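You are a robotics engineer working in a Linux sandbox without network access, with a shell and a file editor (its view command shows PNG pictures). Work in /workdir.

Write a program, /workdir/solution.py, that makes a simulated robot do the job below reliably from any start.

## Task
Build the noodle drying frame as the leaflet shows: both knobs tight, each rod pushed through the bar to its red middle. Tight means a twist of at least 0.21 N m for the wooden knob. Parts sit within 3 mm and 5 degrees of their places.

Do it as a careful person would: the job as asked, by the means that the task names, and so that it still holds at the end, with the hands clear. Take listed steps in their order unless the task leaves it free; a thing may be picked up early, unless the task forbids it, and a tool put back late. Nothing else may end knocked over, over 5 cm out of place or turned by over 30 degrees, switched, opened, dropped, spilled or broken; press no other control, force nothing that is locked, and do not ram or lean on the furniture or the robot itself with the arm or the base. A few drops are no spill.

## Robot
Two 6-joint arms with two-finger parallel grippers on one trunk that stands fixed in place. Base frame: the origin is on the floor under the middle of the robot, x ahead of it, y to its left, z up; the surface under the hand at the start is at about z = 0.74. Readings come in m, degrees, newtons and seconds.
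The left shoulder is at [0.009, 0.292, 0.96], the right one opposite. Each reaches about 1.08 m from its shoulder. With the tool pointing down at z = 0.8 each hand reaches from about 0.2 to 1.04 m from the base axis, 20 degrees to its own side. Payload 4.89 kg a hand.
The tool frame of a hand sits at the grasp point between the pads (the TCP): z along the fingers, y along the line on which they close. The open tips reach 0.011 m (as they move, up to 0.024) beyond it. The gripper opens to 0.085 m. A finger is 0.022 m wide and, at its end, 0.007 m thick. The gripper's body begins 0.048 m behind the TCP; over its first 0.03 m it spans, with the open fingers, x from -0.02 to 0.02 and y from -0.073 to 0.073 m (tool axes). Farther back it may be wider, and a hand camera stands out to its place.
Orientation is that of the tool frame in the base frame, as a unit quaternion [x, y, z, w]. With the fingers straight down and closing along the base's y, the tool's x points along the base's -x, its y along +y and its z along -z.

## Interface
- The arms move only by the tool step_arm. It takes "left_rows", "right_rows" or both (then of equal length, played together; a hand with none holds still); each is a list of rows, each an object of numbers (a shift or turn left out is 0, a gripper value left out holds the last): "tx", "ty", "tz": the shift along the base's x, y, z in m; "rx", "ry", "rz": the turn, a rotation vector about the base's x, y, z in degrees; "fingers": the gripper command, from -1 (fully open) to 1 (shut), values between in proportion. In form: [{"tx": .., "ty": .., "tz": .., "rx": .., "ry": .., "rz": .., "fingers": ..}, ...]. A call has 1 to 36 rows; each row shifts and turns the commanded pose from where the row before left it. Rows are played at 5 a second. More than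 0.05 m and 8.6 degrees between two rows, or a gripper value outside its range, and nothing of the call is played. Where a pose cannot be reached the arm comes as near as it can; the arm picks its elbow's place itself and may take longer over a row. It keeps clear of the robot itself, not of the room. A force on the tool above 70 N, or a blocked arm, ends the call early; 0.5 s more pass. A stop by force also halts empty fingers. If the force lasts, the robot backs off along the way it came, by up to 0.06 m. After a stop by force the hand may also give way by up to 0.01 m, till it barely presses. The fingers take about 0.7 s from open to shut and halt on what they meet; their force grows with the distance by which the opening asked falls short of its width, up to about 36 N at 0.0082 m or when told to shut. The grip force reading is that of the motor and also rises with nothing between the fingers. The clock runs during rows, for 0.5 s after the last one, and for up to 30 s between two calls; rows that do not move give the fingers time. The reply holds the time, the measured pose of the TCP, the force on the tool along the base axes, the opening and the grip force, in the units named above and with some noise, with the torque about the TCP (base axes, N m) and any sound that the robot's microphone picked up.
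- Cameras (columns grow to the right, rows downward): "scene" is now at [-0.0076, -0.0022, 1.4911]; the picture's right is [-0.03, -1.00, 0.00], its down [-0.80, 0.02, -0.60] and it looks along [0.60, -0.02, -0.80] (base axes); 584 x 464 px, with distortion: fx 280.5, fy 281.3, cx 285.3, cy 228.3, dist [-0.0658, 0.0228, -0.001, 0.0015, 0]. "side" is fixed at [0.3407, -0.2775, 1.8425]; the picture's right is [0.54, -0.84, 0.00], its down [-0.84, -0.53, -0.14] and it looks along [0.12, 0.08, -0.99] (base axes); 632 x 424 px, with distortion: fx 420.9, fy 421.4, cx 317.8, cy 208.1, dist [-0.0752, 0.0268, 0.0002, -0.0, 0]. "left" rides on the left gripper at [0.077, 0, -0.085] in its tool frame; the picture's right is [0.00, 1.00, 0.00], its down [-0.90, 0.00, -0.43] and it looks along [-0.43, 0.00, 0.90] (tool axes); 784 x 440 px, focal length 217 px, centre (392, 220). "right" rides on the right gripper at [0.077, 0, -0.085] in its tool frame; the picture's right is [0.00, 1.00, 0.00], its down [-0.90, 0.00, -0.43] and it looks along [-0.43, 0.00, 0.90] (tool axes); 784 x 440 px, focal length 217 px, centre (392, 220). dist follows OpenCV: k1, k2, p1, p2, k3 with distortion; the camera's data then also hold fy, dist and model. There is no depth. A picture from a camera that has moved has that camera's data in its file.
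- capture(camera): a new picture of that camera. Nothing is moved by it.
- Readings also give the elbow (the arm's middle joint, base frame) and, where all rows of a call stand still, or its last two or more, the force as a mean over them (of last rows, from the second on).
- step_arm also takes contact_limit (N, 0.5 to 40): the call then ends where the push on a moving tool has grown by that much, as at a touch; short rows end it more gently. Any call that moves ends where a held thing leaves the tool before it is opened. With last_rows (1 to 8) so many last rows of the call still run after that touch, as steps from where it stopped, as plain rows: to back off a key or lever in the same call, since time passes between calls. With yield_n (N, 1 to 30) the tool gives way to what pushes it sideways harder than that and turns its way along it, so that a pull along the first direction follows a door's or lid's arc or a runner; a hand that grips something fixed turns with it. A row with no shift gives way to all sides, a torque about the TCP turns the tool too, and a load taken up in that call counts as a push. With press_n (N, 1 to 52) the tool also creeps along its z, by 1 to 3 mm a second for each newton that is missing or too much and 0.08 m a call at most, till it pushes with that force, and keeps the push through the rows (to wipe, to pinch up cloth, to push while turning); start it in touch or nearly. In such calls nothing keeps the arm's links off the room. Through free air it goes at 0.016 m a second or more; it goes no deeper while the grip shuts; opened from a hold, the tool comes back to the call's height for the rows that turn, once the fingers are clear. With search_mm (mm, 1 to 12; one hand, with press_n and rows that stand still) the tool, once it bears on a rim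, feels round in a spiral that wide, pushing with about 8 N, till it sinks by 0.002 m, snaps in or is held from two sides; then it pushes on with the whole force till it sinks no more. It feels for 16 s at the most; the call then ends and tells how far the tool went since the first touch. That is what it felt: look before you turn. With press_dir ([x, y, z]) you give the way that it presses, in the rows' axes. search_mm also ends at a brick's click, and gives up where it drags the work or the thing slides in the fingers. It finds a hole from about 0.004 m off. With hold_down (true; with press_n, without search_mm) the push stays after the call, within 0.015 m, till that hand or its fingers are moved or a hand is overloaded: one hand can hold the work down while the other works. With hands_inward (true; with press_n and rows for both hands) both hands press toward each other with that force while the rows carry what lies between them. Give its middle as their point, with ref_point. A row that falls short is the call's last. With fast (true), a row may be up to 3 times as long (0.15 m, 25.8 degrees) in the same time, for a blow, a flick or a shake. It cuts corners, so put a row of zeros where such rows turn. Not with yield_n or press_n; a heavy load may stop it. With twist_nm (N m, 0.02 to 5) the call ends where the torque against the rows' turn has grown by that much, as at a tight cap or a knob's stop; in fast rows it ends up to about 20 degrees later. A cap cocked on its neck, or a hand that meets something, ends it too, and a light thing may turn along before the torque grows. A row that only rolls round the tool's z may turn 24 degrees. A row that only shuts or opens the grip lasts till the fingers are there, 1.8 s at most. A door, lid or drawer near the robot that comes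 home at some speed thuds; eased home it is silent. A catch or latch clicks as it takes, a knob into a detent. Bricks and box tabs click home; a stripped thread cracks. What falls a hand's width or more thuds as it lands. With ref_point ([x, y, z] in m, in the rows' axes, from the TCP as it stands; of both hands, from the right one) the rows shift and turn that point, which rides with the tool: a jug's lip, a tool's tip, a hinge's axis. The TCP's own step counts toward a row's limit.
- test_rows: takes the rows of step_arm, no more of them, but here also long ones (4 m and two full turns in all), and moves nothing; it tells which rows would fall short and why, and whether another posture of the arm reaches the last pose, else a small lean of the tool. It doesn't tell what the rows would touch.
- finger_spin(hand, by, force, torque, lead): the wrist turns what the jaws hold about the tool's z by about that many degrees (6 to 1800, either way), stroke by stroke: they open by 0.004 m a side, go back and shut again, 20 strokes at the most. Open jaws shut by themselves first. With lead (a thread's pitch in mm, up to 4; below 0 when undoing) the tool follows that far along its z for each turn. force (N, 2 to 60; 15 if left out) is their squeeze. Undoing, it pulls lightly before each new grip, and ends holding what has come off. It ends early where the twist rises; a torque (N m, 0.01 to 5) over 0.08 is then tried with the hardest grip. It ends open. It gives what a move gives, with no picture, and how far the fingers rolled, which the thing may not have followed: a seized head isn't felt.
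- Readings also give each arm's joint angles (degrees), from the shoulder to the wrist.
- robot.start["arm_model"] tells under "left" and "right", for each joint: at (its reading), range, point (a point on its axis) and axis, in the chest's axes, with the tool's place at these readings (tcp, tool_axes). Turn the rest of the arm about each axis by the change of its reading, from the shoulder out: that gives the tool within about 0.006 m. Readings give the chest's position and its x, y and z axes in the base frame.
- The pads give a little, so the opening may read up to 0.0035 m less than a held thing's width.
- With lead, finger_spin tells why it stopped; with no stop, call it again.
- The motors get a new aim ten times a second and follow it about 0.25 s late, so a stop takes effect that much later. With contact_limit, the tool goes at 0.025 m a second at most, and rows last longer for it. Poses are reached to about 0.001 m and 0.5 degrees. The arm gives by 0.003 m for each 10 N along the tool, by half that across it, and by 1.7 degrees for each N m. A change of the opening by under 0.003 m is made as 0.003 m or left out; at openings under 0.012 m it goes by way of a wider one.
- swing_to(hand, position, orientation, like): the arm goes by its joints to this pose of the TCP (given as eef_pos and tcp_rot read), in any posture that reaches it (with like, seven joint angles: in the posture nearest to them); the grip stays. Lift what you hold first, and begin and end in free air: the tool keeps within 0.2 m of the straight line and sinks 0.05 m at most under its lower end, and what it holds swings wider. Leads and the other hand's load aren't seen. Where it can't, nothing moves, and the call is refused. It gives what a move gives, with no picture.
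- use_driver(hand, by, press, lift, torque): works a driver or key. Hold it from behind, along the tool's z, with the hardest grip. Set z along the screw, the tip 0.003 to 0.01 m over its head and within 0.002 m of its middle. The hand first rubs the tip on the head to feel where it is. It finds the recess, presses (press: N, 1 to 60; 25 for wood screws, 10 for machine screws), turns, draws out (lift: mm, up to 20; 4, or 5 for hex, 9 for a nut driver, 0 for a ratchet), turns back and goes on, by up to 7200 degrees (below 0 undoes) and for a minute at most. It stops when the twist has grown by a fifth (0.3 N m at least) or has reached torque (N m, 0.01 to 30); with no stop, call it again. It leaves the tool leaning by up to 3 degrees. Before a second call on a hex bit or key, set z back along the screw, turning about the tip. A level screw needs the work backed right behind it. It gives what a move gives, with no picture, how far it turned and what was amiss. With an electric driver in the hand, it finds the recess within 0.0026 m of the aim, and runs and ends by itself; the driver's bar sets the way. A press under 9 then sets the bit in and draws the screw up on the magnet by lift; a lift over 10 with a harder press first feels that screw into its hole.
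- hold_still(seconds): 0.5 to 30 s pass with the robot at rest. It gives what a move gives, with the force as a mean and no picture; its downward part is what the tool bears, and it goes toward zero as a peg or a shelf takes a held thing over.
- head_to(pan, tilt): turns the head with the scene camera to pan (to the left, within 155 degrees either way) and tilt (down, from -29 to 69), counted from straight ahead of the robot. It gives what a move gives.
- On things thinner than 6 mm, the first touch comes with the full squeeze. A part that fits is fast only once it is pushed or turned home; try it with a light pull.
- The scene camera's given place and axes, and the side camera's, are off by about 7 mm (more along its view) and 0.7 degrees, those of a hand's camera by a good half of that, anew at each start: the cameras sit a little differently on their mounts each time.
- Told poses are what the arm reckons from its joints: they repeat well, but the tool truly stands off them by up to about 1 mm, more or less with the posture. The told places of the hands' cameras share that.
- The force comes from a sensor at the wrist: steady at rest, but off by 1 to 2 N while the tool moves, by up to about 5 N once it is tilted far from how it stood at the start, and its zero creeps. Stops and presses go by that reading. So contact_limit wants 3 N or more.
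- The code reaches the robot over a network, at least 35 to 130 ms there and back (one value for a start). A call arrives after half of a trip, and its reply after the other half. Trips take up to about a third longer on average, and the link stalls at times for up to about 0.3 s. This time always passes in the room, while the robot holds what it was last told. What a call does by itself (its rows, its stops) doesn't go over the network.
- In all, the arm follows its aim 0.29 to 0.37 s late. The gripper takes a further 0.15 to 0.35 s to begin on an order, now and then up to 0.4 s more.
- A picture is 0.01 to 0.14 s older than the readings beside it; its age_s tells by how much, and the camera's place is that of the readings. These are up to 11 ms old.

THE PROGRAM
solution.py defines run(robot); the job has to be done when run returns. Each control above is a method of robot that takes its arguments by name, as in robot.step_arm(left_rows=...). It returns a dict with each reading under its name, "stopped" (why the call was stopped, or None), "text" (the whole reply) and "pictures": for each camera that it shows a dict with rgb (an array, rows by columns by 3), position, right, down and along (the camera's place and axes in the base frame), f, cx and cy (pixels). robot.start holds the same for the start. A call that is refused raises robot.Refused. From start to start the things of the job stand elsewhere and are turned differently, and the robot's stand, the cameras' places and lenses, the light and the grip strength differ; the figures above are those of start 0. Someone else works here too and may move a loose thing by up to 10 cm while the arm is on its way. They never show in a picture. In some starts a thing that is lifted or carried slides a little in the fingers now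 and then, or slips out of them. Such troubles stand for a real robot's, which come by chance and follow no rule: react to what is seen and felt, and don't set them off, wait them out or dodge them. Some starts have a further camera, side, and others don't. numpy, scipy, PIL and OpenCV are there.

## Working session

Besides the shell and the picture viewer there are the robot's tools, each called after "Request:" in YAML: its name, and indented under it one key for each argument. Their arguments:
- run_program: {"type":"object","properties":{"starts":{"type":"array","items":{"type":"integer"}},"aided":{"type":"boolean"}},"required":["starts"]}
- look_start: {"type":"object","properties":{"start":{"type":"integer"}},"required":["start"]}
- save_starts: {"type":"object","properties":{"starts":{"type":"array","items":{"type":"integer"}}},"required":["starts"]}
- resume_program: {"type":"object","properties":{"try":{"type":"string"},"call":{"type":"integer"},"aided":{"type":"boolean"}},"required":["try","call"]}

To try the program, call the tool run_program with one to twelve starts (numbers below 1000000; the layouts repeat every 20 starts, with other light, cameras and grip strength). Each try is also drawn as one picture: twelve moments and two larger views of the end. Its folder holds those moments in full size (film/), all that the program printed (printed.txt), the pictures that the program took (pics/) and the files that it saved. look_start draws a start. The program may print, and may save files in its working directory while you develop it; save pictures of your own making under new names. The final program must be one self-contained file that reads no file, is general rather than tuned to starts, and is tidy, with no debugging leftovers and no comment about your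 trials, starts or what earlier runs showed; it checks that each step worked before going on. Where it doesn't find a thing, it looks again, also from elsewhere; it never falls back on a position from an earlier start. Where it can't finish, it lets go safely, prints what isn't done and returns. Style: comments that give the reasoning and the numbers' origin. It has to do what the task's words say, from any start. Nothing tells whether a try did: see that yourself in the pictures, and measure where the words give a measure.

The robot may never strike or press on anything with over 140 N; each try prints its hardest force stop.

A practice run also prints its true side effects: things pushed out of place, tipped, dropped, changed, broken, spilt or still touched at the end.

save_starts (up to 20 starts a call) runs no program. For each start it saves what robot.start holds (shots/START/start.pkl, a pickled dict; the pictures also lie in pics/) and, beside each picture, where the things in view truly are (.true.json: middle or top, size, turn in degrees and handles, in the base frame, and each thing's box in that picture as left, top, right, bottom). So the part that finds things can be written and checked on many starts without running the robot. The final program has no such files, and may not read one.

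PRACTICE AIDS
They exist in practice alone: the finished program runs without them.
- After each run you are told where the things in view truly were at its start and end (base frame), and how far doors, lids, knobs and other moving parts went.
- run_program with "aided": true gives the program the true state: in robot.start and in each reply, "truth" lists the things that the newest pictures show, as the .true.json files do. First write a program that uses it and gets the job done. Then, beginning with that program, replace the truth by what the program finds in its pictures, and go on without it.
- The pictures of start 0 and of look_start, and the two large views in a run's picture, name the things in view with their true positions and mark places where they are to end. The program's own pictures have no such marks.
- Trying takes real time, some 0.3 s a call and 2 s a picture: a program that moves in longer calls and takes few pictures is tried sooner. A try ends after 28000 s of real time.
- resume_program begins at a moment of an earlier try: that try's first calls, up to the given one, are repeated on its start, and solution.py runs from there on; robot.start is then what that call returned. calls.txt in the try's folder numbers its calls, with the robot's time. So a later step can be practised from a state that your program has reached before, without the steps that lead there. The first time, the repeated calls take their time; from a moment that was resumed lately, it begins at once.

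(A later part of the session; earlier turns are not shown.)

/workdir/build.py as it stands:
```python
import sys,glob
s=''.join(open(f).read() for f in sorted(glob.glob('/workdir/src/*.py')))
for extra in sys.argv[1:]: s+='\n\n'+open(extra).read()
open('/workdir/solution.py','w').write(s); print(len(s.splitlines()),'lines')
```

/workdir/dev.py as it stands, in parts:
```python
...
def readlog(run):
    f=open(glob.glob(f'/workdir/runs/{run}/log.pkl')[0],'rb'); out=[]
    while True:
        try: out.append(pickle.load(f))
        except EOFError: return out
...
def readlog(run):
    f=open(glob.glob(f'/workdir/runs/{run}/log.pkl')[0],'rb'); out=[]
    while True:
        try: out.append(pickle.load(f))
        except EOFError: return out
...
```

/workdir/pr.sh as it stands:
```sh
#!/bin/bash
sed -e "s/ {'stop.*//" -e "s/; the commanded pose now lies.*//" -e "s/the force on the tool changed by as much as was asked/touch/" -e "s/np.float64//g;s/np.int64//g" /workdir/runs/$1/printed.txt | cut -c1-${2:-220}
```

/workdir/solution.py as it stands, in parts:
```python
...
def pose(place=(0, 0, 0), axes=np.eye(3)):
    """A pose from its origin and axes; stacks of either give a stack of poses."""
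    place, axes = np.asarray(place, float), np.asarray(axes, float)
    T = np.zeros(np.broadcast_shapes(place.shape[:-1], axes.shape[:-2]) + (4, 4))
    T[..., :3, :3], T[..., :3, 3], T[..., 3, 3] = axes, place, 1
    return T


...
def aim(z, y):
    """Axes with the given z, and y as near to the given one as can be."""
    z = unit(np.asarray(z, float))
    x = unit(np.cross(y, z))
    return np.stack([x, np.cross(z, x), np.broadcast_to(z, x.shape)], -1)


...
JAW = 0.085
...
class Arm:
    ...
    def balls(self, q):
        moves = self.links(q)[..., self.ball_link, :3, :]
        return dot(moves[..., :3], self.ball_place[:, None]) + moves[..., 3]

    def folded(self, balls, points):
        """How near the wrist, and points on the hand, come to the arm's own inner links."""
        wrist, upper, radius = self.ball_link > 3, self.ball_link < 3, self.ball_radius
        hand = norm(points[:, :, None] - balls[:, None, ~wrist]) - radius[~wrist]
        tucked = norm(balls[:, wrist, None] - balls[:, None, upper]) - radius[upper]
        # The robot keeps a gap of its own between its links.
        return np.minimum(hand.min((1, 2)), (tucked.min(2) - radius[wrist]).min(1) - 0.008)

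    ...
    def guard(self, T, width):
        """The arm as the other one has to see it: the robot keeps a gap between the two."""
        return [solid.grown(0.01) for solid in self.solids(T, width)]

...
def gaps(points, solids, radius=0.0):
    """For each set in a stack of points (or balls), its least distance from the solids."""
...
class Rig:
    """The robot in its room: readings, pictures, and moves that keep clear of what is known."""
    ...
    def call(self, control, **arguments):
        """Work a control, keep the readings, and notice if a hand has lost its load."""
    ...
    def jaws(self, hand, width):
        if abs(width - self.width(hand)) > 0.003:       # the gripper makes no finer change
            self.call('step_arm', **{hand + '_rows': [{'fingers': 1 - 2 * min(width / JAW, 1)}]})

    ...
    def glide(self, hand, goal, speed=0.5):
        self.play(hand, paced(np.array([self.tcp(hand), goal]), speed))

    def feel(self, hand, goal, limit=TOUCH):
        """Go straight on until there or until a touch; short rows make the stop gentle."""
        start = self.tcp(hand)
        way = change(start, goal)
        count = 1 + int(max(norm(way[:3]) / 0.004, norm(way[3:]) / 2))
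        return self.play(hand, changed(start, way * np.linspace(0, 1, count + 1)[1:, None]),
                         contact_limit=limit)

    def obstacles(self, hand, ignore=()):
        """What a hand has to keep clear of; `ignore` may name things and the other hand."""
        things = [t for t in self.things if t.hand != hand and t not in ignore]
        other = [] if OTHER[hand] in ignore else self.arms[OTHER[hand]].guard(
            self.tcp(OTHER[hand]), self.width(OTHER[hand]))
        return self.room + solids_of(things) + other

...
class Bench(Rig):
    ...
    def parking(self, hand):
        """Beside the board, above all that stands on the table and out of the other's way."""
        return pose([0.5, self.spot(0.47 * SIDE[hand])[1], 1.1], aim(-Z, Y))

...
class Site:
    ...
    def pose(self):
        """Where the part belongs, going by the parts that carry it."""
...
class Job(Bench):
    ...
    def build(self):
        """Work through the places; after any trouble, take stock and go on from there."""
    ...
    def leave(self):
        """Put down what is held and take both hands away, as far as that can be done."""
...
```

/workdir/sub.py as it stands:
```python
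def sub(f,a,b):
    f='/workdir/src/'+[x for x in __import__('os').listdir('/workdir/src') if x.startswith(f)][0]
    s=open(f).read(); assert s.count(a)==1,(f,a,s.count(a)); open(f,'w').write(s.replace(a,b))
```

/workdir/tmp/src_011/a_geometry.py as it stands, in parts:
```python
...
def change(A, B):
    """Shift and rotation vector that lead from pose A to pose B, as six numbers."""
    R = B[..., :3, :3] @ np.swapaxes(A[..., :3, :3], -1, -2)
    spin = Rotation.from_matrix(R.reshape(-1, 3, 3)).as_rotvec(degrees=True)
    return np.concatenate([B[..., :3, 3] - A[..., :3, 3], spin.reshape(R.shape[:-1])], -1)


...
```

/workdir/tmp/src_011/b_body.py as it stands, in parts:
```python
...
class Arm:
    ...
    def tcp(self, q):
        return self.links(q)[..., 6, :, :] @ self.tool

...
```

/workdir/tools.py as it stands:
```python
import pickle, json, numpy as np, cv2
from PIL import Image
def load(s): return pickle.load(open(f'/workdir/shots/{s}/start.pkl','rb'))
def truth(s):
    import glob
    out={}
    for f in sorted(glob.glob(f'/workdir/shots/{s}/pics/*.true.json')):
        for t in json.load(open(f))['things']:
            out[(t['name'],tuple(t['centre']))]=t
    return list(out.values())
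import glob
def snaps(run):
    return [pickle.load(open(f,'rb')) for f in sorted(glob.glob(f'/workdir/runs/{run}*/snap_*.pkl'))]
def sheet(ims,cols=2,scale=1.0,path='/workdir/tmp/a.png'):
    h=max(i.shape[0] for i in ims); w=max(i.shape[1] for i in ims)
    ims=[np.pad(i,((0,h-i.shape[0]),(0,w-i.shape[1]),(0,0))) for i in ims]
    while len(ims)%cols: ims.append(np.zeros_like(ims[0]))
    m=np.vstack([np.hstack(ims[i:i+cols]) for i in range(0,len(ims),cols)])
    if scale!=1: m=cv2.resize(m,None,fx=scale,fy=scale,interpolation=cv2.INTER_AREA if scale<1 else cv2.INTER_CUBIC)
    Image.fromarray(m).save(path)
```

```bash
cd /workdir; for r in runs/010_* runs/011_*; do r=${r#runs/}; echo -n "$r: "; ./pr.sh $r | grep -A1 'step_arm stopped.*touch' | grep 'held' | awk '{for(i=1;i<=NF;i++) if($i=="misfit") printf "%s:%s/%s ", substr($4,1,1), $(i+1), $(i+2)}'; echo; done; for r in runs/010_* runs/011_*; do r=${r#runs/}; echo -n "$r: "; ./pr.sh $r | grep 'bar(held)' | awk '{for(i=1;i<=NF;i++) if($i=="misfit" && $(i+1)>38 && $(i+1)<44) printf "%s/%s ", $(i+2), $(i+3)}'; echo; done
```

```text
010_start102: p:0.9/0.8 p:0.9/0.7 b:0.2/0.9 k:5.6/0.2 k:5.9/0.4 
010_start105: p:0.7/0.7 p:0.8/0.3 b:0.2/1.1 k:5.1/0.5 k:6.0/1.1 
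010_start107: p:1.0/0.5 p:0.6/0.3 b:0.1/1.7 k:5.4/0.4 k:5.7/0.3 
010_start108: p:0.7/0.5 p:0.5/1.0 b:0.2/1.0 k:5.4/0.1 k:5.8/1.4 
010_start111: p:0.8/0.7 p:0.5/0.7 b:0.0/0.7 k:5.7/0.2 k:6.0/0.2 
010_start3: p:0.8/0.4 p:0.9/0.5 b:0.1/0.8 k:6.2/0.4 k:6.2/0.6 
011_start120: p:0.5/0.2 p:0.7/0.5 b:0.2/0.9 k:5.6/0.1 k:5.4/0.2 
011_start124: p:0.8/0.5 p:0.8/0.5 b:0.5/0.6 k:5.7/0.6 k:5.2/0.0 
011_start126: p:0.3/0.3 p:0.6/0.2 b:0.2/0.5 k:5.3/0.1 k:5.5/0.7 
011_start129: p:0.5/0.1 p:0.5/0.3 b:0.1/1.1 k:6.1/0.7 k:5.9/0.3 
011_start130: p:0.4/0.3 p:1.4/0.4 b:0.4/0.7 k:5.9/0.5 k:5.3/0.4 
011_start132: p:0.9/0.4 p:1.0/0.2 b:0.1/1.2 k:5.2/0.4 k:6.1/0.2 
011_start133: p:0.7/0.3 p:0.6/0.6 b:0.1/1.3 k:5.8/0.2 k:5.2/0.5 
011_start134: p:1.1/0.3 p:0.3/0.2 b:-0.4/0.4 k:5.9/0.3 k:5.5/0.7 
011_start135: p:0.8/0.4 p:0.5/0.4 b:0.1/1.1 k:5.2/0.3 k:5.9/0.2 
011_start136: p:0.8/0.4 p:0.2/0.2 b:0.5/0.5 k:6.4/0.4 k:5.5/0.7 
011_start137: p:0.6/0.1 p:0.6/0.4 b:0.0/0.8 k:5.6/0.1 k:5.3/0.3 
011_start138: p:0.8/0.2 p:0.6/0.1 b:16.1/1.4 b:16.1/1.1 b:16.2/1.9 b:16.2/0.5 b:0.1/0.8 k:5.8/0.5 k:5.2/0.1 
010_start102: 1.9/0.5 2.0/0.5 0.8/0.2 
010_start105: 0.5/0.1 
010_start107: 0.6/0.2 
010_start108: 1.2/0.6 1.7/0.4 1.5/0.4 2.2/0.5 1.5/0.4 
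010_start111: 1.0/0.1 2.0/0.5 1.0/0.1 
010_start3: 1.6/0.3 1.2/0.5 0.9/0.2 
011_start120: 1.2/0.4 0.5/0.1 
011_start124: 0.9/0.3 1.4/0.4 1.1/0.6 
011_start126: 0.7/0.2 
011_start129: 0.6/0.2 
011_start130: 0.6/0.3 
011_start132: 1.8/0.4 0.8/0.1 
011_start133: 0.9/0.1 1.0/0.3 0.7/0.2 
011_start134: 0.4/0.2 
011_start135: 0.8/0.2 
011_start136: 1.2/0.3 0.9/0.3 
011_start137: 0.4/0.4 
011_start138: 0.8/0.3 0.8/3.8 1.2/0.2 0.7/0.2 0.9/3.8 1.5/0.4 1.2/0.6 0.8/0.5 1.1/3.8 0.7/0.4 1.4/0.4 1.2/0.4 0.9/0.3 2.2/3.5 1.0/0.3 0.4/0.3 
```

```bash
cd /workdir; cat > tmp/ed.py <<'EOF'
from sub import sub
sub('d', """        return np.min([gaps(points, solids), arm.folded(balls, points[:, ::12]), (spare - 2) * 0.005,
                       gaps(balls[:, free], solids, arm.ball_radius[free] + 0.01)], 0)""",
"""        return np.min([gaps(balls[:, free], solids, arm.ball_radius[free] + 0.01),
                       gaps(points, solids), arm.folded(balls, points[:, ::12]),
                       (spare - 2) * 0.005], 0)""")
sub('e', """        return self.obstacles(hand, [part, other]) + self.arms[other].guard(self.parking(other), JAW)""",
"""        parked = self.arms[other].guard(self.parking(other), JAW)
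        return self.obstacles(hand, [part, other]) + parked""")
sub('g', """    job.build()
    job.leave()
""", """    try:
        job.build()
    except Exception as error:      # whatever it is, the hands still have to let go safely
        print(f'given up: {error!r}')
    job.leave()
""")
EOF
PYTHONPATH=/workdir python3 tmp/ed.py; awk 'length>100 {print FILENAME": "FNR": "length}' src/*.py; python3 mock.py 1 7 19 3 ; python3 build.py; python3 -m pyflakes solution.py 2>&1 | head; grep -n -i 'open(\|pickle\|truth\|trial\|debug\|todo' solution.py; rm -rf tmp/src_012; cp -r src tmp/src_012; df -h /workdir | tail -1; du -sh runs
```

```text
1 done 11 sim 932 calls 254 pics 124 cpu 19
7 done 11 sim 1017 calls 285 pics 136 cpu 20
19 done 11 sim 946 calls 254 pics 124 cpu 20
3 done 11 sim 921 calls 251 pics 124 cpu 17
1986 lines
python3.13: No module named pyflakes
/dev/vda        252G  4.8G   77G   6% /
3.3G	runs
```

Request:
run_program:
  starts: [201,202,203,205,207,208,211,219,220,226,235,237]
  aided: false

```text
start 201: the program ran to its end; ended at 1033 s after 410 calls; force stops 0; side effects: none; picture: runs/012_start201/film.png
truly, at the start (base frame, m): frame post middle [0.539, 0.41, 0.766], turned -90.0 degrees; frame post middle [0.539, 0.335, 0.766], turned -90.0 degrees; holed bar middle [0.65, 0.05, 0.768], turned -90.0 degrees; drying rod middle [0.55, -0.168, 0.771], turned -90.0 degrees; drying rod middle [0.55, -0.203, 0.771], turned -90.0 degrees; drying rod middle [0.55, -0.238, 0.771], turned -90.0 degrees; drying rod middle [0.55, -0.273, 0.771], turned -90.0 degrees; drying rod middle [0.55, -0.308, 0.771], turned -90.0 degrees; drying rod middle [0.55, -0.343, 0.771], turned -90.0 degrees; wooden knob middle [0.399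, 0.043, 0.769], turned -67.0 degrees; wooden knob middle [0.469, 0.272, 0.769], turned -55.0 degrees; frame base middle [0.505, 0.05, 0.767], turned -90.0 degrees; noodle frame board middle [0.55, 0.05, 0.755], turned -90.0 degrees; noodle drying frame leaflet middle [0.853, -0.173, 0.873], turned -84.0 degrees
truly, at the end (base frame, m): frame post middle [0.504, 0.19, 0.884], turned -92.0 degrees; frame post middle [0.505, -0.09, 0.884], turned -90.0 degrees; holed bar middle [0.505, 0.05, 0.984], turned -90.0 degrees; drying rod middle [0.504, 0.15, 0.983], turned -90.0 degrees; drying rod middle [0.505, 0.11, 0.983], turned -90.0 degrees; drying rod middle [0.505, 0.07, 0.983], turned -90.0 degrees; drying rod middle [0.504, 0.03, 0.983], turned -90.0 degrees; drying rod middle [0.504, -0.01, 0.983], turned -90.0 degrees; drying rod middle [0.504, -0.05, 0.983], turned -90.0 degrees; wooden knob middle [0.505, -0.09, 1.013], turned -102.0 degrees; wooden knob middle [0.504, 0.19, 1.013], turned -118.0 degrees
the frame is built

start 202: the program ran to its end; ended at 1116 s after 418 calls; force stops 0; side effects: none; picture: runs/012_start202/film.png
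truly, at the start (base frame, m): frame post middle [0.539, 0.31, 0.766], turned -90.0 degrees; frame post middle [0.539, 0.235, 0.766], turned -90.0 degrees; holed bar middle [0.689, -0.069, 0.768], turned -81.0 degrees; drying rod middle [0.55, -0.268, 0.771], turned -90.0 degrees; drying rod middle [0.55, -0.303, 0.771], turned -90.0 degrees; drying rod middle [0.55, -0.338, 0.771], turned -90.0 degrees; drying rod middle [0.55, -0.373, 0.771], turned -90.0 degrees; drying rod middle [0.55, -0.408, 0.771], turned -90.0 degrees; drying rod middle [0.55, -0.443, 0.771], turned -90.0 degrees; wooden knob middle [0.457, 0.364, 0.769], turned -65.0 degrees; wooden knob middle [0.607, -0.063, 0.769], turned -94.0 degrees; frame base middle [0.505, -0.05, 0.767], turned -90.0 degrees; noodle frame board middle [0.55, -0.05, 0.755], turned -90.0 degrees
truly, at the end (base frame, m): frame post middle [0.505, 0.09, 0.884], turned -92.0 degrees; frame post middle [0.505, -0.19, 0.884], turned -91.0 degrees; holed bar middle [0.505, -0.05, 0.984], turned -90.0 degrees; drying rod middle [0.505, 0.05, 0.983], turned -90.0 degrees; drying rod middle [0.505, 0.01, 0.983], turned -90.0 degrees; drying rod middle [0.505, -0.029, 0.983], turned -90.0 degrees; drying rod middle [0.505, -0.07, 0.983], turned -90.0 degrees; drying rod middle [0.504, -0.11, 0.983], turned -90.0 degrees; drying rod middle [0.505, -0.149, 0.983], turned -90.0 degrees; wooden knob middle [0.505, 0.09, 1.013], turned -133.0 degrees; wooden knob middle [0.505, -0.19, 1.013], turned -98.0 degrees
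the frame is built

start 203: the program ran to its end; ended at 1125 s after 416 calls; force stops 0; side effects: none; picture: runs/012_start203/film.png
truly, at the start (base frame, m): frame post middle [0.489, 0.41, 0.766], turned -90.0 degrees; frame post middle [0.489, 0.335, 0.766], turned -90.0 degrees; holed bar middle [0.6, 0.05, 0.768], turned -90.0 degrees; drying rod middle [0.5, -0.168, 0.771], turned -90.0 degrees; drying rod middle [0.5, -0.203, 0.771], turned -90.0 degrees; drying rod middle [0.5, -0.238, 0.771], turned -90.0 degrees; drying rod middle [0.5, -0.273, 0.771], turned -90.0 degrees; drying rod middle [0.5, -0.308, 0.771], turned -90.0 degrees; drying rod middle [0.5, -0.343, 0.771], turned -90.0 degrees; wooden knob middle [0.38, 0.265, 0.769], turned 92.0 degrees; wooden knob middle [0.557, 0.464, 0.769], turned 86.0 degrees; noodle drying frame leaflet middle [0.866, -0.192, 0.873], turned -82.0 degrees; noodle frame board middle [0.5, 0.05, 0.755], turned -90.0 degrees; frame base middle [0.455, 0.05, 0.767], turned -90.0 degrees
truly, at the end (base frame, m): frame post middle [0.455, 0.19, 0.884], turned -92.0 degrees; frame post middle [0.455, -0.09, 0.884], turned -91.0 degrees; holed bar middle [0.455, 0.05, 0.984], turned -90.0 degrees; drying rod middle [0.456, 0.15, 0.983], turned -90.0 degrees; drying rod middle [0.454, 0.11, 0.983], turned -90.0 degrees; drying rod middle [0.455, 0.07, 0.983], turned -90.0 degrees; drying rod middle [0.455, 0.03, 0.983], turned -90.0 degrees; drying rod middle [0.455, -0.01, 0.983], turned -90.0 degrees; drying rod middle [0.455, -0.05, 0.983], turned -90.0 degrees; wooden knob middle [0.455, -0.09, 1.013], turned 4.0 degrees; wooden knob middle [0.455, 0.19, 1.013], turned 6.0 degrees
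the rod has slipped out of the fingers
the frame is built

start 205: the program ran to its end; ended at 1171 s after 432 calls; force stops 0; side effects: none; picture: runs/012_start205/film.png
truly, at the start (base frame, m): frame post middle [0.489, 0.46, 0.766], turned -90.0 degrees; frame post middle [0.489, 0.385, 0.766], turned -90.0 degrees; holed bar middle [0.577, 0.113, 0.768], turned 92.0 degrees; drying rod middle [0.5, -0.118, 0.771], turned -90.0 degrees; drying rod middle [0.5, -0.153, 0.771], turned -90.0 degrees; drying rod middle [0.5, -0.188, 0.771], turned -90.0 degrees; drying rod middle [0.5, -0.223, 0.771], turned -90.0 degrees; drying rod middle [0.5, -0.258, 0.771], turned -90.0 degrees; drying rod middle [0.5, -0.293, 0.771], turned -90.0 degrees; wooden knob middle [0.349, 0.23, 0.769], turned 162.0 degrees; wooden knob middle [0.706, 0.161, 0.756], turned -84.0 degrees; noodle drying frame leaflet middle [0.804, -0.209, 0.873], turned -83.0 degrees; noodle frame board middle [0.5, 0.1, 0.755], turned -90.0 degrees; frame base middle [0.455, 0.1, 0.767], turned -90.0 degrees
truly, at the end (base frame, m): frame post middle [0.455, 0.24, 0.884], turned -92.0 degrees; frame post middle [0.455, -0.04, 0.884], turned -92.0 degrees; holed bar middle [0.455, 0.1, 0.984], turned 90.0 degrees; drying rod middle [0.455, 0.2, 0.983], turned -90.0 degrees; drying rod middle [0.456, 0.159, 0.983], turned -90.0 degrees; drying rod middle [0.455, 0.12, 0.983], turned -90.0 degrees; drying rod middle [0.455, 0.08, 0.983], turned -90.0 degrees; drying rod middle [0.454, 0.04, 0.983], turned -90.0 degrees; drying rod middle [0.454, 0.0, 0.983], turned -90.0 degrees; wooden knob middle [0.455, -0.04, 1.013], turned 69.0 degrees; wooden knob middle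 [0.455, 0.24, 1.013], turned 127.0 degrees; noodle drying frame leaflet middle [0.804, -0.209, 0.873], turned -83.0 degrees
the frame is built

start 207: the program ran to its end; ended at 1163 s after 440 calls; force stops 0; side effects: none; picture: runs/012_start207/film.png
truly, at the start (base frame, m): frame post middle [0.539, 0.41, 0.766], turned -90.0 degrees; frame post middle [0.539, 0.335, 0.766], turned -90.0 degrees; holed bar middle [0.65, 0.05, 0.768], turned -90.0 degrees; drying rod middle [0.55, -0.168, 0.771], turned -90.0 degrees; drying rod middle [0.55, -0.203, 0.771], turned -90.0 degrees; drying rod middle [0.55, -0.238, 0.771], turned -90.0 degrees; drying rod middle [0.55, -0.273, 0.771], turned -90.0 degrees; drying rod middle [0.55, -0.308, 0.771], turned -90.0 degrees; drying rod middle [0.55, -0.343, 0.771], turned -90.0 degrees; wooden knob middle [0.533, 0.509, 0.756], turned 4.0 degrees; wooden knob middle [0.401, 0.08, 0.769], turned -38.0 degrees; frame base middle [0.505, 0.05, 0.767], turned -90.0 degrees; noodle frame board middle [0.55, 0.05, 0.755], turned -90.0 degrees; noodle drying frame leaflet middle [0.918, -0.178, 0.873], turned -107.0 degrees
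truly, at the end (base frame, m): frame post middle [0.505, 0.19, 0.884], turned -92.0 degrees; frame post middle [0.505, -0.09, 0.884], turned -92.0 degrees; holed bar middle [0.505, 0.05, 0.984], turned -90.0 degrees; drying rod middle [0.505, 0.15, 0.983], turned -90.0 degrees; drying rod middle [0.505, 0.11, 0.983], turned -90.0 degrees; drying rod middle [0.505, 0.07, 0.983], turned -90.0 degrees; drying rod middle [0.504, 0.03, 0.983], turned -90.0 degrees; drying rod middle [0.504, -0.01, 0.983], turned -90.0 degrees; drying rod middle [0.504, -0.05, 0.983], turned -90.0 degrees; wooden knob middle [0.505, 0.19, 1.013], turned -24.0 degrees; wooden knob middle [0.505, -0.09, 1.013], turned -105.0 degrees
the knob has slipped out of the fingers
the frame is built

start 208: the program ran to its end; ended at 1222 s after 452 calls; force stops 0; side effects: none; picture: runs/012_start208/film.png
truly, at the start (base frame, m): frame post middle [0.489, 0.36, 0.766], turned -90.0 degrees; frame post middle [0.489, 0.285, 0.766], turned -90.0 degrees; holed bar middle [0.6, 0.0, 0.768], turned -90.0 degrees; drying rod middle [0.5, -0.218, 0.771], turned -90.0 degrees; drying rod middle [0.5, -0.253, 0.771], turned -90.0 degrees; drying rod middle [0.5, -0.288, 0.771], turned -90.0 degrees; drying rod middle [0.5, -0.323, 0.771], turned -90.0 degrees; drying rod middle [0.5, -0.358, 0.771], turned -90.0 degrees; drying rod middle [0.5, -0.393, 0.771], turned -90.0 degrees; wooden knob middle [0.634, 0.233, 0.769], turned 24.0 degrees; wooden knob middle [0.697, 0.136, 0.756], turned -54.0 degrees; frame base middle [0.455, 0.0, 0.767], turned -90.0 degrees; noodle frame board middle [0.5, 0.0, 0.755], turned -90.0 degrees; noodle drying frame leaflet middle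 [0.78, -0.212, 0.873], turned -88.0 degrees
truly, at the end (base frame, m): frame post middle [0.455, 0.14, 0.884], turned -92.0 degrees; frame post middle [0.455, -0.14, 0.884], turned -92.0 degrees; holed bar middle [0.455, 0.0, 0.984], turned -90.0 degrees; drying rod middle [0.455, 0.1, 0.983], turned -90.0 degrees; drying rod middle [0.456, 0.06, 0.983], turned -90.0 degrees; drying rod middle [0.456, 0.02, 0.983], turned -90.0 degrees; drying rod middle [0.456, -0.02, 0.983], turned -90.0 degrees; drying rod middle [0.455, -0.06, 0.983], turned -90.0 degrees; drying rod middle [0.455, -0.1, 0.983], turned -90.0 degrees; wooden knob middle [0.455, -0.14, 1.013], turned -65.0 degrees; wooden knob middle [0.455, 0.14, 1.013], turned 96.0 degrees
the post is not where it was
the frame is built

start 211: the program ran to its end; ended at 1418 s after 529 calls; force stops 0; side effects: none; picture: runs/012_start211/film.png
truly, at the start (base frame, m): frame post middle [0.539, 0.41, 0.766], turned -90.0 degrees; frame post middle [0.539, 0.335, 0.766], turned -90.0 degrees; holed bar middle [0.667, 0.074, 0.768], turned -104.0 degrees; drying rod middle [0.55, -0.168, 0.771], turned -90.0 degrees; drying rod middle [0.55, -0.203, 0.771], turned -90.0 degrees; drying rod middle [0.55, -0.238, 0.771], turned -90.0 degrees; drying rod middle [0.55, -0.273, 0.771], turned -90.0 degrees; drying rod middle [0.55, -0.308, 0.771], turned -90.0 degrees; drying rod middle [0.55, -0.343, 0.771], turned -90.0 degrees; wooden knob middle [0.556, 0.505, 0.756], turned -97.0 degrees; wooden knob middle [0.395, 0.22, 0.769], turned 63.0 degrees; noodle drying frame leaflet middle [0.844, -0.179, 0.873], turned -92.0 degrees; frame base middle [0.505, 0.05, 0.767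], turned -90.0 degrees; noodle frame board middle [0.55, 0.05, 0.755], turned -90.0 degrees
truly, at the end (base frame, m): frame post middle [0.505, 0.19, 0.884], turned -92.0 degrees; frame post middle [0.505, -0.09, 0.884], turned -92.0 degrees; holed bar middle [0.505, 0.05, 0.984], turned 90.0 degrees; drying rod middle [0.505, 0.15, 0.983], turned -90.0 degrees; drying rod middle [0.504, 0.11, 0.983], turned -90.0 degrees; drying rod middle [0.505, 0.07, 0.983], turned -90.0 degrees; drying rod middle [0.505, 0.03, 0.983], turned -90.0 degrees; drying rod middle [0.506, -0.01, 0.983], turned -90.0 degrees; drying rod middle [0.505, -0.05, 0.983], turned -90.0 degrees; wooden knob middle [0.505, 0.19, 1.013], turned 146.0 degrees; wooden knob middle [0.505, -0.09, 1.013], turned -11.0 degrees
the bar has slipped out of the fingers
the knob at +140 mm is not tight yet
the rod has slipped out of the fingers
the rod has slipped out of the fingers
the frame is built

start 219: the program ran to its end; ended at 1247 s after 439 calls; force stops 0; side effects: none; picture: runs/012_start219/film.png
truly, at the start (base frame, m): frame post middle [0.539, 0.46, 0.766], turned -90.0 degrees; frame post middle [0.539, 0.385, 0.766], turned -90.0 degrees; holed bar middle [0.728, 0.068, 0.754], turned -90.0 degrees; drying rod middle [0.55, -0.118, 0.771], turned -90.0 degrees; drying rod middle [0.55, -0.153, 0.771], turned -90.0 degrees; drying rod middle [0.55, -0.188, 0.771], turned -90.0 degrees; drying rod middle [0.55, -0.223, 0.771], turned -90.0 degrees; drying rod middle [0.55, -0.258, 0.771], turned -90.0 degrees; drying rod middle [0.55, -0.293, 0.771], turned -90.0 degrees; wooden knob middle [0.632, 0.127, 0.769], turned 17.0 degrees; wooden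 knob middle [0.657, 0.291, 0.769], turned 59.0 degrees; frame base middle [0.505, 0.1, 0.767], turned -90.0 degrees; noodle frame board middle [0.55, 0.1, 0.755], turned -90.0 degrees; noodle drying frame leaflet middle [0.878, -0.196, 0.873], turned -86.0 degrees
truly, at the end (base frame, m): frame post middle [0.505, 0.24, 0.884], turned -92.0 degrees; frame post middle [0.505, -0.04, 0.884], turned -92.0 degrees; holed bar middle [0.505, 0.1, 0.984], turned -90.0 degrees; drying rod middle [0.505, 0.2, 0.983], turned -90.0 degrees; drying rod middle [0.505, 0.16, 0.983], turned -90.0 degrees; drying rod middle [0.504, 0.12, 0.983], turned -90.0 degrees; drying rod middle [0.504, 0.08, 0.983], turned -90.0 degrees; drying rod middle [0.504, 0.04, 0.983], turned -90.0 degrees; drying rod middle [0.505, 0.0, 0.983], turned -90.0 degrees; wooden knob middle [0.505, -0.04, 1.013], turned -153.0 degrees; wooden knob middle [0.504, 0.24, 1.013], turned -92.0 degrees
the frame is built

start 220: the program ran to its end; ended at 1117 s after 422 calls; force stops 0; side effects: none; picture: runs/012_start220/film.png
truly, at the start (base frame, m): frame post middle [0.539, 0.31, 0.766], turned -90.0 degrees; frame post middle [0.539, 0.235, 0.766], turned -90.0 degrees; holed bar middle [0.65, -0.05, 0.768], turned -90.0 degrees; drying rod middle [0.55, -0.268, 0.771], turned -90.0 degrees; drying rod middle [0.55, -0.303, 0.771], turned -90.0 degrees; drying rod middle [0.55, -0.338, 0.771], turned -90.0 degrees; drying rod middle [0.55, -0.373, 0.771], turned -90.0 degrees; drying rod middle [0.55, -0.408, 0.771], turned -90.0 degrees; drying rod middle [0.55, -0.443, 0.771], turned -90.0 degrees; wooden knob middle [0.392, 0.119, 0.769], turned -152.0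 degrees; wooden knob middle [0.706, 0.13, 0.769], turned 92.0 degrees; frame base middle [0.505, -0.05, 0.767], turned -90.0 degrees; noodle frame board middle [0.55, -0.05, 0.755], turned -90.0 degrees; noodle drying frame leaflet middle [0.918, -0.294, 0.873], turned -77.0 degrees
truly, at the end (base frame, m): frame post middle [0.505, 0.09, 0.884], turned -92.0 degrees; frame post middle [0.505, -0.19, 0.884], turned -91.0 degrees; holed bar middle [0.504, -0.05, 0.984], turned 90.0 degrees; drying rod middle [0.504, 0.05, 0.983], turned -90.0 degrees; drying rod middle [0.504, 0.01, 0.983], turned -90.0 degrees; drying rod middle [0.504, -0.03, 0.983], turned -90.0 degrees; drying rod middle [0.503, -0.07, 0.983], turned -90.0 degrees; drying rod middle [0.504, -0.11, 0.983], turned -90.0 degrees; drying rod middle [0.505, -0.15, 0.983], turned -90.0 degrees; wooden knob middle [0.505, -0.19, 1.013], turned 123.0 degrees; wooden knob middle [0.505, 0.09, 1.013], turned 109.0 degrees
the bar has slipped out of the fingers
the frame is built

start 226: the program ran to its end; ended at 1092 s after 409 calls; force stops 0; side effects: none; picture: runs/012_start226/film.png
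truly, at the start (base frame, m): frame post middle [0.489, 0.31, 0.766], turned -90.0 degrees; frame post middle [0.489, 0.235, 0.766], turned -90.0 degrees; holed bar middle [0.624, -0.072, 0.768], turned -79.0 degrees; drying rod middle [0.5, -0.268, 0.771], turned -90.0 degrees; drying rod middle [0.5, -0.303, 0.771], turned -90.0 degrees; drying rod middle [0.5, -0.338, 0.771], turned -90.0 degrees; drying rod middle [0.5, -0.373, 0.771], turned -90.0 degrees; drying rod middle [0.5, -0.408, 0.771], turned -90.0 degrees; drying rod middle [0.5, -0.443, 0.771], turned -90.0 degrees; wooden knob middle [0.427, 0.384, 0.756], turned 130.0 degrees; wooden knob middle [0.348, -0.026, 0.769], turned -61.0 degrees; frame base middle [0.455, -0.05, 0.767], turned -90.0 degrees; noodle frame board middle [0.5, -0.05, 0.755], turned -90.0 degrees; noodle drying frame leaflet middle [0.842, -0.306, 0.873], turned -74.0 degrees
truly, at the end (base frame, m): frame post middle [0.455, 0.09, 0.884], turned -92.0 degrees; frame post middle [0.456, -0.19, 0.884], turned -91.0 degrees; holed bar middle [0.455, -0.05, 0.984], turned -90.0 degrees; drying rod middle [0.455, 0.05, 0.983], turned -90.0 degrees; drying rod middle [0.456, 0.01, 0.983], turned -90.0 degrees; drying rod middle [0.455, -0.03, 0.983], turned -90.0 degrees; drying rod middle [0.456, -0.07, 0.983], turned -90.0 degrees; drying rod middle [0.456, -0.11, 0.983], turned -90.0 degrees; drying rod middle [0.456, -0.15, 0.983], turned -90.0 degrees; wooden knob middle [0.455, 0.09, 1.013], turned 40.0 degrees; wooden knob middle [0.456, -0.19, 1.013], turned -65.0 degrees
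the frame is built

start 235: the program ran to its end; ended at 1045 s after 390 calls; force stops 0; side effects: none; picture: runs/012_start235/film.png
truly, at the start (base frame, m): frame post middle [0.489, 0.41, 0.766], turned -90.0 degrees; frame post middle [0.489, 0.335, 0.766], turned -90.0 degrees; holed bar middle [0.602, 0.077, 0.768], turned 97.0 degrees; drying rod middle [0.5, -0.168, 0.771], turned -90.0 degrees; drying rod middle [0.5, -0.203, 0.771], turned -90.0 degrees; drying rod middle [0.5, -0.238, 0.771], turned -90.0 degrees; drying rod middle [0.5, -0.273, 0.771], turned -90.0 degrees; drying rod middle [0.5, -0.308, 0.771], turned -90.0 degrees; drying rod middle [0.5, -0.343, 0.771], turned -90.0 degrees; wooden knob middle [0.477, 0.258, 0.769], turned -109.0 degrees; wooden knob middle [0.526, 0.483, 0.757], turned -149.0 degrees; noodle drying frame leaflet middle [0.839, -0.189, 0.873], turned -107.0 degrees; frame base middle [0.455, 0.05, 0.767], turned -90.0 degrees; noodle frame board middle [0.5, 0.05, 0.755], turned -90.0 degrees
truly, at the end (base frame, m): frame post middle [0.455, 0.19, 0.884], turned -92.0 degrees; frame post middle [0.455, -0.09, 0.884], turned -92.0 degrees; holed bar middle [0.456, 0.05, 0.984], turned 90.0 degrees; drying rod middle [0.456, 0.15, 0.983], turned -90.0 degrees; drying rod middle [0.456, 0.11, 0.983], turned -90.0 degrees; drying rod middle [0.455, 0.07, 0.983], turned -90.0 degrees; drying rod middle [0.455, 0.03, 0.983], turned -90.0 degrees; drying rod middle [0.456, -0.01, 0.983], turned -90.0 degrees; drying rod middle [0.455, -0.05, 0.983], turned -90.0 degrees; wooden knob middle [0.455, -0.09, 1.013], turned 164.0 degrees; wooden knob middle [0.455, 0.19, 1.013], turned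 137.0 degrees
the frame is built

start 237: the program ran to its end; ended at 1142 s after 426 calls; force stops 0; side effects: none; picture: runs/012_start237/film.png
truly, at the start (base frame, m): frame post middle [0.539, 0.41, 0.766], turned -90.0 degrees; frame post middle [0.539, 0.335, 0.766], turned -90.0 degrees; holed bar middle [0.666, 0.033, 0.768], turned 88.0 degrees; drying rod middle [0.55, -0.168, 0.771], turned -90.0 degrees; drying rod middle [0.55, -0.203, 0.771], turned -90.0 degrees; drying rod middle [0.55, -0.238, 0.771], turned -90.0 degrees; drying rod middle [0.55, -0.273, 0.771], turned -90.0 degrees; drying rod middle [0.55, -0.308, 0.771], turned -90.0 degrees; drying rod middle [0.55, -0.343, 0.771], turned -90.0 degrees; wooden knob middle [0.8, 0.099, 0.755], turned -83.0 degrees; wooden knob middle [0.646, 0.27, 0.769], turned 16.0 degrees; frame base middle [0.505, 0.05, 0.767], turned -90.0 degrees; noodle frame board middle [0.55, 0.05, 0.755], turned -90.0 degrees; noodle drying frame leaflet middle [0.857, -0.192, 0.873], turned -86.0 degrees
truly, at the end (base frame, m): frame post middle [0.505, 0.19, 0.884], turned -92.0 degrees; frame post middle [0.506, -0.09, 0.884], turned -90.0 degrees; holed bar middle [0.505, 0.05, 0.984], turned 90.0 degrees; drying rod middle [0.505, 0.15, 0.983], turned -90.0 degrees; drying rod middle [0.505, 0.11, 0.983], turned -90.0 degrees; drying rod middle [0.505, 0.07, 0.983], turned -90.0 degrees; drying rod middle [0.505, 0.03, 0.983], turned -90.0 degrees; drying rod middle [0.505, -0.01, 0.983], turned -90.0 degrees; drying rod middle [0.505, -0.05, 0.983], turned -90.0 degrees; wooden knob middle [0.505, 0.19, 1.013], turned -164.0 degrees; wooden knob middle [0.506, -0.09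, 1.013], turned -64.0 degrees
the frame is built
```

```bash
cd /workdir; ls runs/012_start211 runs/012_start211/film; head -5 runs/012_start211/calls.txt | cut -c1-250; grep -n finger_spin runs/012_start211/calls.txt | cut -c1-300
```

```text
runs/012_start211:
calls.txt
film
film.png
pics
printed.txt
solution.py

runs/012_start211/film:
00_0s.png
01_41s.png
02_80s.png
03_123s.png
04_157s.png
05_226s.png
06_290s.png
07_547s.png
08_725s.png
09_1043s.png
10_1222s.png
11_1418s.png
1 0.1 s capture
2 2.0 s step_arm
3 3.5 s step_arm
4 6.2 s step_arm
5 6.3 s capture
158:158 399.1 s finger_spin
160:160 453.1 s finger_spin
162:162 517.9 s finger_spin
237:237 725.4 s finger_spin
239:239 779.1 s finger_spin
241:241 833.4 s finger_spin
243:243 877.3 s finger_spin
256:256 937.5 s finger_spin
```

View /workdir/runs/012_start211/film.png

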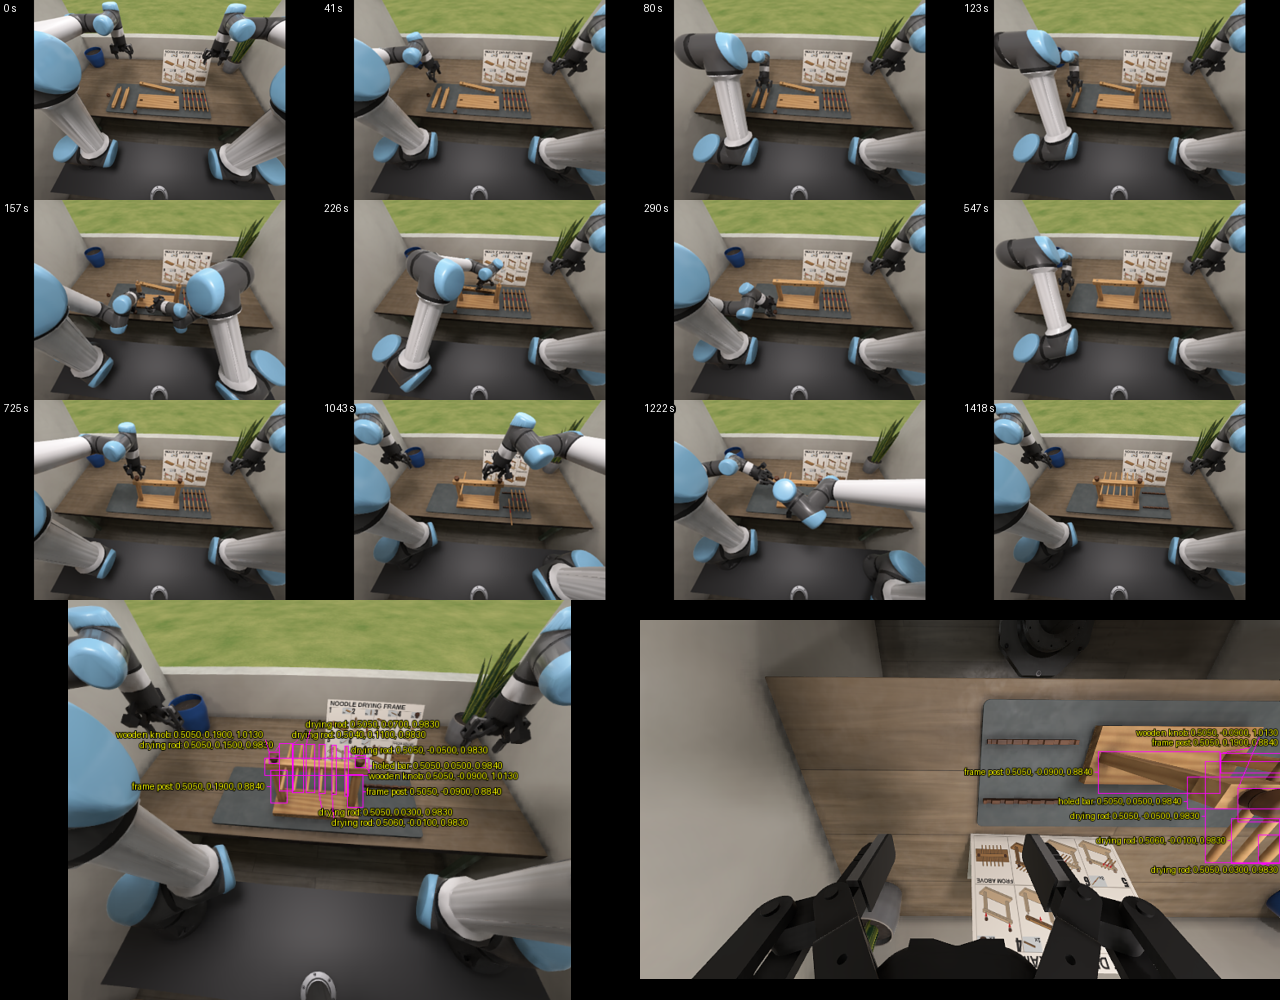

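```bash
cd /workdir; cat > tmp/fs.py <<'EOF'
exec(open('/workdir/dev.py').read())
for run in sys.argv[1:]:
    L=readlog(run)
    for name,k,r in L:
        if name=='finger_spin' and r['stopped']:
            h=k['hand']
            print(run,r['n'],r['stopped'],r['fingers rolled'],r['strokes'],r[h+'_wrist_torque'],r[h+'_contact_force'])
            t=r['text']
print(t[:1500])
print([x for x in r['truth'] if 'knob' in x['name']])
EOF
python3 tmp/fs.py 011_start138 011_start134 011_start124
```

```text
011_start138 194 the twist at the wrist rose to the torque asked for 700.0 7 [0.0, 0.0, -0.01] [-0.1, 0.1, 0.0]
011_start138 230 it turns too hard, or the strokes slip, at about 0.26 N m 700.0 7 [0.03, 0.15, 0.0] [1.0, -0.1, -0.2]
011_start138 243 the twist at the wrist rose to the torque asked for 202.0 5 [0.03, 0.06, -0.01] [0.5, -0.1, 0.2]
011_start134 132 the twist at the wrist rose to the torque asked for 700.0 7 [-0.07, -0.06, 0.0] [-0.5, 0.5, 0.1]
011_start134 170 the twist at the wrist rose to the torque asked for 522.0 8 [-0.08, 0.05, -0.01] [0.3, 0.5, -0.2]
011_start124 163 the twist at the wrist rose to the torque asked for 658.0 6 [-0.02, -0.06, -0.01] [-0.3, 0.0, 0.9]
011_start124 201 the twist at the wrist rose to the torque asked for 0.0 2 [-0.04, -0.04, 0.02] [-0.3, 0.2, 0.2]
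t: 738.6
left_eef_pos: [0.5055, 0.1897, 1.0288]
left_tcp_rot: [0.141, 0.99, -0.002, -0.001]
left_contact_force: [-0.3, 0.2, 0.2]
left_mean force: [-0.06, 0.26, 0.17]
left_wrist_torque: [-0.04, -0.04, 0.02]
left_gripper_width: 0.0467
left_grip_force: 0.1
left_joint angles: [11.7, 1.1, 0.0, 105.8, 106.8, 89.8, -4.5]
left_elbow: [0.067, 0.4109, 1.3852]
right_eef_pos: [0.5, -0.4191, 1.0998]
right_tcp_rot: [-0.001, 1.0, 0.0, 0.0]
right_contact_force: [0.3, -0.3, 0.9]
right_mean force: [0.41, -0.43, 0.79]
right_wrist_torque: [0.05, 0.07, 0.01]
right_gripper_width: 0.0851
right_grip_force: 0.2
right_joint angles: [-17.6, -9.6, 0.0, 105.1, 95.4, 90.0, -17.8]
right_elbow: [-0.006, -0.392, 1.379]
chest position: [0.0001, -0.0001, 0.96]
chest axes: [[1.0, 0.0, 0.0], [0.0, 1.0, 0.0], [0.0, 0.0, 1.0]]
head pan, tilt: [6.9, 51.9]
fingers rolled: 0.0
strokes: 2
stopped: the twist at the wrist rose to the torque asked for
[{'name': 'wooden knob', 'centre': [0.505, 0.19, 1.013], 'size': [0.032, 0.032, 0.031], 'yaw': -7.0, 'tilt': 0, 'foot_top_z': [0.998, 1.029]}, {'name': 'wooden knob', 'centre': [0.505, -0.09, 1.013], 'size': [0.032, 0.032, 0.031], 'yaw': -178.0, 'tilt': 0, 'foot_top_z': [0.998, 1.029]}]
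```

```bash
cd /workdir; cp solution.py tmp/final_012.py; tail -2 runs/012_start211/calls.txt; tail -2 runs/012_start201/calls.txt; cat > tmp/probe.py <<'EOF'
def run(robot):
    np.set_printoptions(precision=3, suppress=True)
    r=Rig(robot); h='left'
    def knobs():
        t=r.call('capture',camera='left')['truth']+r.call('capture',camera='scene')['truth']
        return {round(x['centre'][1],2):x for x in t if 'knob' in x['name']}
    K=knobs(); print({y:(x['centre'],x['yaw']) for y,x in K.items()})
    for y,x in K.items():
        c=np.array(x['centre']); over=pose(c+0.09*Z,aim(-Z,Y))
        r.jaws(h,0.05); r.glide(h,over); r.feel(h,pose(c+0.014*Z,aim(-Z,Y))); r.jaws(h,0)
        t0=r.call('hold_still',seconds=1)[h+'_wrist_torque'][2]; y0=knobs()[y]['yaw']; out=[]
        for k in range(14):
            r.call('step_arm',left_rows=[{'rz':-1.5},{},{}])
            t=r.call('hold_still',seconds=0.6)[h+'_wrist_torque'][2]-t0
            yaw=[x for x in r.call('capture',camera='left')['truth'] if 'knob' in x['name'] and abs(x['centre'][1]-y)<.02][0]['yaw']
            out.append(f"{t:.2f}/{(yaw-y0+180)%360-180:.0f}")
            if abs(t)>0.45: break
        print('knob',y,'torque/knob turn:',' '.join(out))
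        r.jaws(h,0.05); r.glide(h,over)
EOF
python3 build.py tmp/probe.py
```

```text
528 1414.5 s step_arm
529 1418.0 s step_arm
409 1029.1 s step_arm
410 1032.6 s step_arm
2007 lines
```

Request:
resume_program:
  try: "012_start211"
  call: 529
  aided: true

```text
start 211: the program ran to its end; ended at 1523 s after 103 calls; force stops 0; side effects: none; picture: runs/013_start211/film.png
truly, at the start (base frame, m): frame post middle [0.539, 0.41, 0.766], turned -90.0 degrees; frame post middle [0.539, 0.335, 0.766], turned -90.0 degrees; holed bar middle [0.667, 0.074, 0.768], turned -104.0 degrees; drying rod middle [0.55, -0.168, 0.771], turned -90.0 degrees; drying rod middle [0.55, -0.203, 0.771], turned -90.0 degrees; drying rod middle [0.55, -0.238, 0.771], turned -90.0 degrees; drying rod middle [0.55, -0.273, 0.771], turned -90.0 degrees; drying rod middle [0.55, -0.308, 0.771], turned -90.0 degrees; drying rod middle [0.55, -0.343, 0.771], turned -90.0 degrees; wooden knob middle [0.556, 0.505, 0.756], turned -97.0 degrees; wooden knob middle [0.395, 0.22, 0.769], turned 63.0 degrees; noodle drying frame leaflet middle [0.844, -0.179, 0.873], turned -92.0 degrees; frame base middle [0.505, 0.05, 0.767], turned -90.0 degrees; noodle frame board middle [0.55, 0.05, 0.755], turned -90.0 degrees
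truly, at the end (base frame, m): frame post middle [0.505, 0.19, 0.884], turned -92.0 degrees; frame post middle [0.505, -0.09, 0.884], turned -92.0 degrees; holed bar middle [0.505, 0.05, 0.984], turned 90.0 degrees; drying rod middle [0.505, 0.15, 0.983], turned -90.0 degrees; drying rod middle [0.504, 0.11, 0.983], turned -90.0 degrees; drying rod middle [0.505, 0.07, 0.983], turned -90.0 degrees; drying rod middle [0.505, 0.03, 0.983], turned -90.0 degrees; drying rod middle [0.506, -0.01, 0.983], turned -90.0 degrees; drying rod middle [0.505, -0.05, 0.983], turned -90.0 degrees; wooden knob middle [0.505, 0.19, 1.013], turned 144.0 degrees; wooden knob middle [0.505, -0.09, 1.013], turned -13.0 degrees; frame base middle [0.505, 0.05, 0.767], turned -90.0 degrees; noodle frame board middle [0.55, 0.05, 0.755], turned -90.0 degrees; noodle drying frame leaflet middle [0.844, -0.179, 0.873], turned -92.0 degrees
{0.19: ([0.505, 0.19, 1.013], 146.0), -0.09: ([0.505, -0.09, 1.013], -11.0)}
knob 0.19 torque/knob turn: -0.06/0 0.02/0 -0.07/0 0.02/0 0.08/0 -0.02/-1 0.09/-1 0.01/-1 0.15/-1 -0.05/-1 0.12/-1 0.10/-2 0.03/-2 0.06/-2
knob -0.09 torque/knob turn: 0.16/0 0.16/-1 0.16/-1 0.19/-1 0.19/-1 0.21/-1 0.20/-2 0.18/-2 0.15/-2 0.11/-2 0.12/-2 0.12/-2 0.07/-2 0.10/-2
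```

```bash
cd /workdir; cat > tmp/probe.py <<'EOF'
def run(robot):
    np.set_printoptions(precision=2, suppress=True)
    r=Rig(robot); h='left'
    def knobs():
        t=r.call('capture',camera='left')['truth']+r.call('capture',camera='scene')['truth']
        return {round(x['centre'][1],2):x for x in t if 'knob' in x['name']}
    K=knobs()
    for y,x in K.items():
        c=np.array(x['centre']); over=pose(c+0.09*Z,aim(-Z,Y))
        r.jaws(h,0.05); r.glide(h,over); r.feel(h,pose(c+0.014*Z,aim(-Z,Y)))
        s=r.call('hold_still',seconds=1); print('open',s[h+'_wrist_torque'],s[h+'_contact_force'],s[h+'_eef_pos'])
        r.jaws(h,0); T0=r.tcp(h); y0=x['yaw']
        for rz in [0,-2,-2,-3,-3,-5,-5,3,3,3,3,5,5]:
            r.call('step_arm',left_rows=[{'rz':rz},{},{}])
            s=r.call('hold_still',seconds=0.8)
            yaw=[x for x in r.call('capture',camera='left')['truth'] if 'knob' in x['name'] and abs(x['centre'][1]-y)<.02][0]['yaw']
            print(rz,'hand %.1f'%change(T0,r.tcp(h))[5],'knob',(yaw-y0+180)%360-180,s[h+'_wrist_torque'],s[h+'_contact_force'],s[h+'_gripper_width'],s[h+'_grip_force'])
        r.jaws(h,0.05); r.glide(h,over)
EOF
python3 build.py tmp/probe.py
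```

```text
2006 lines
```

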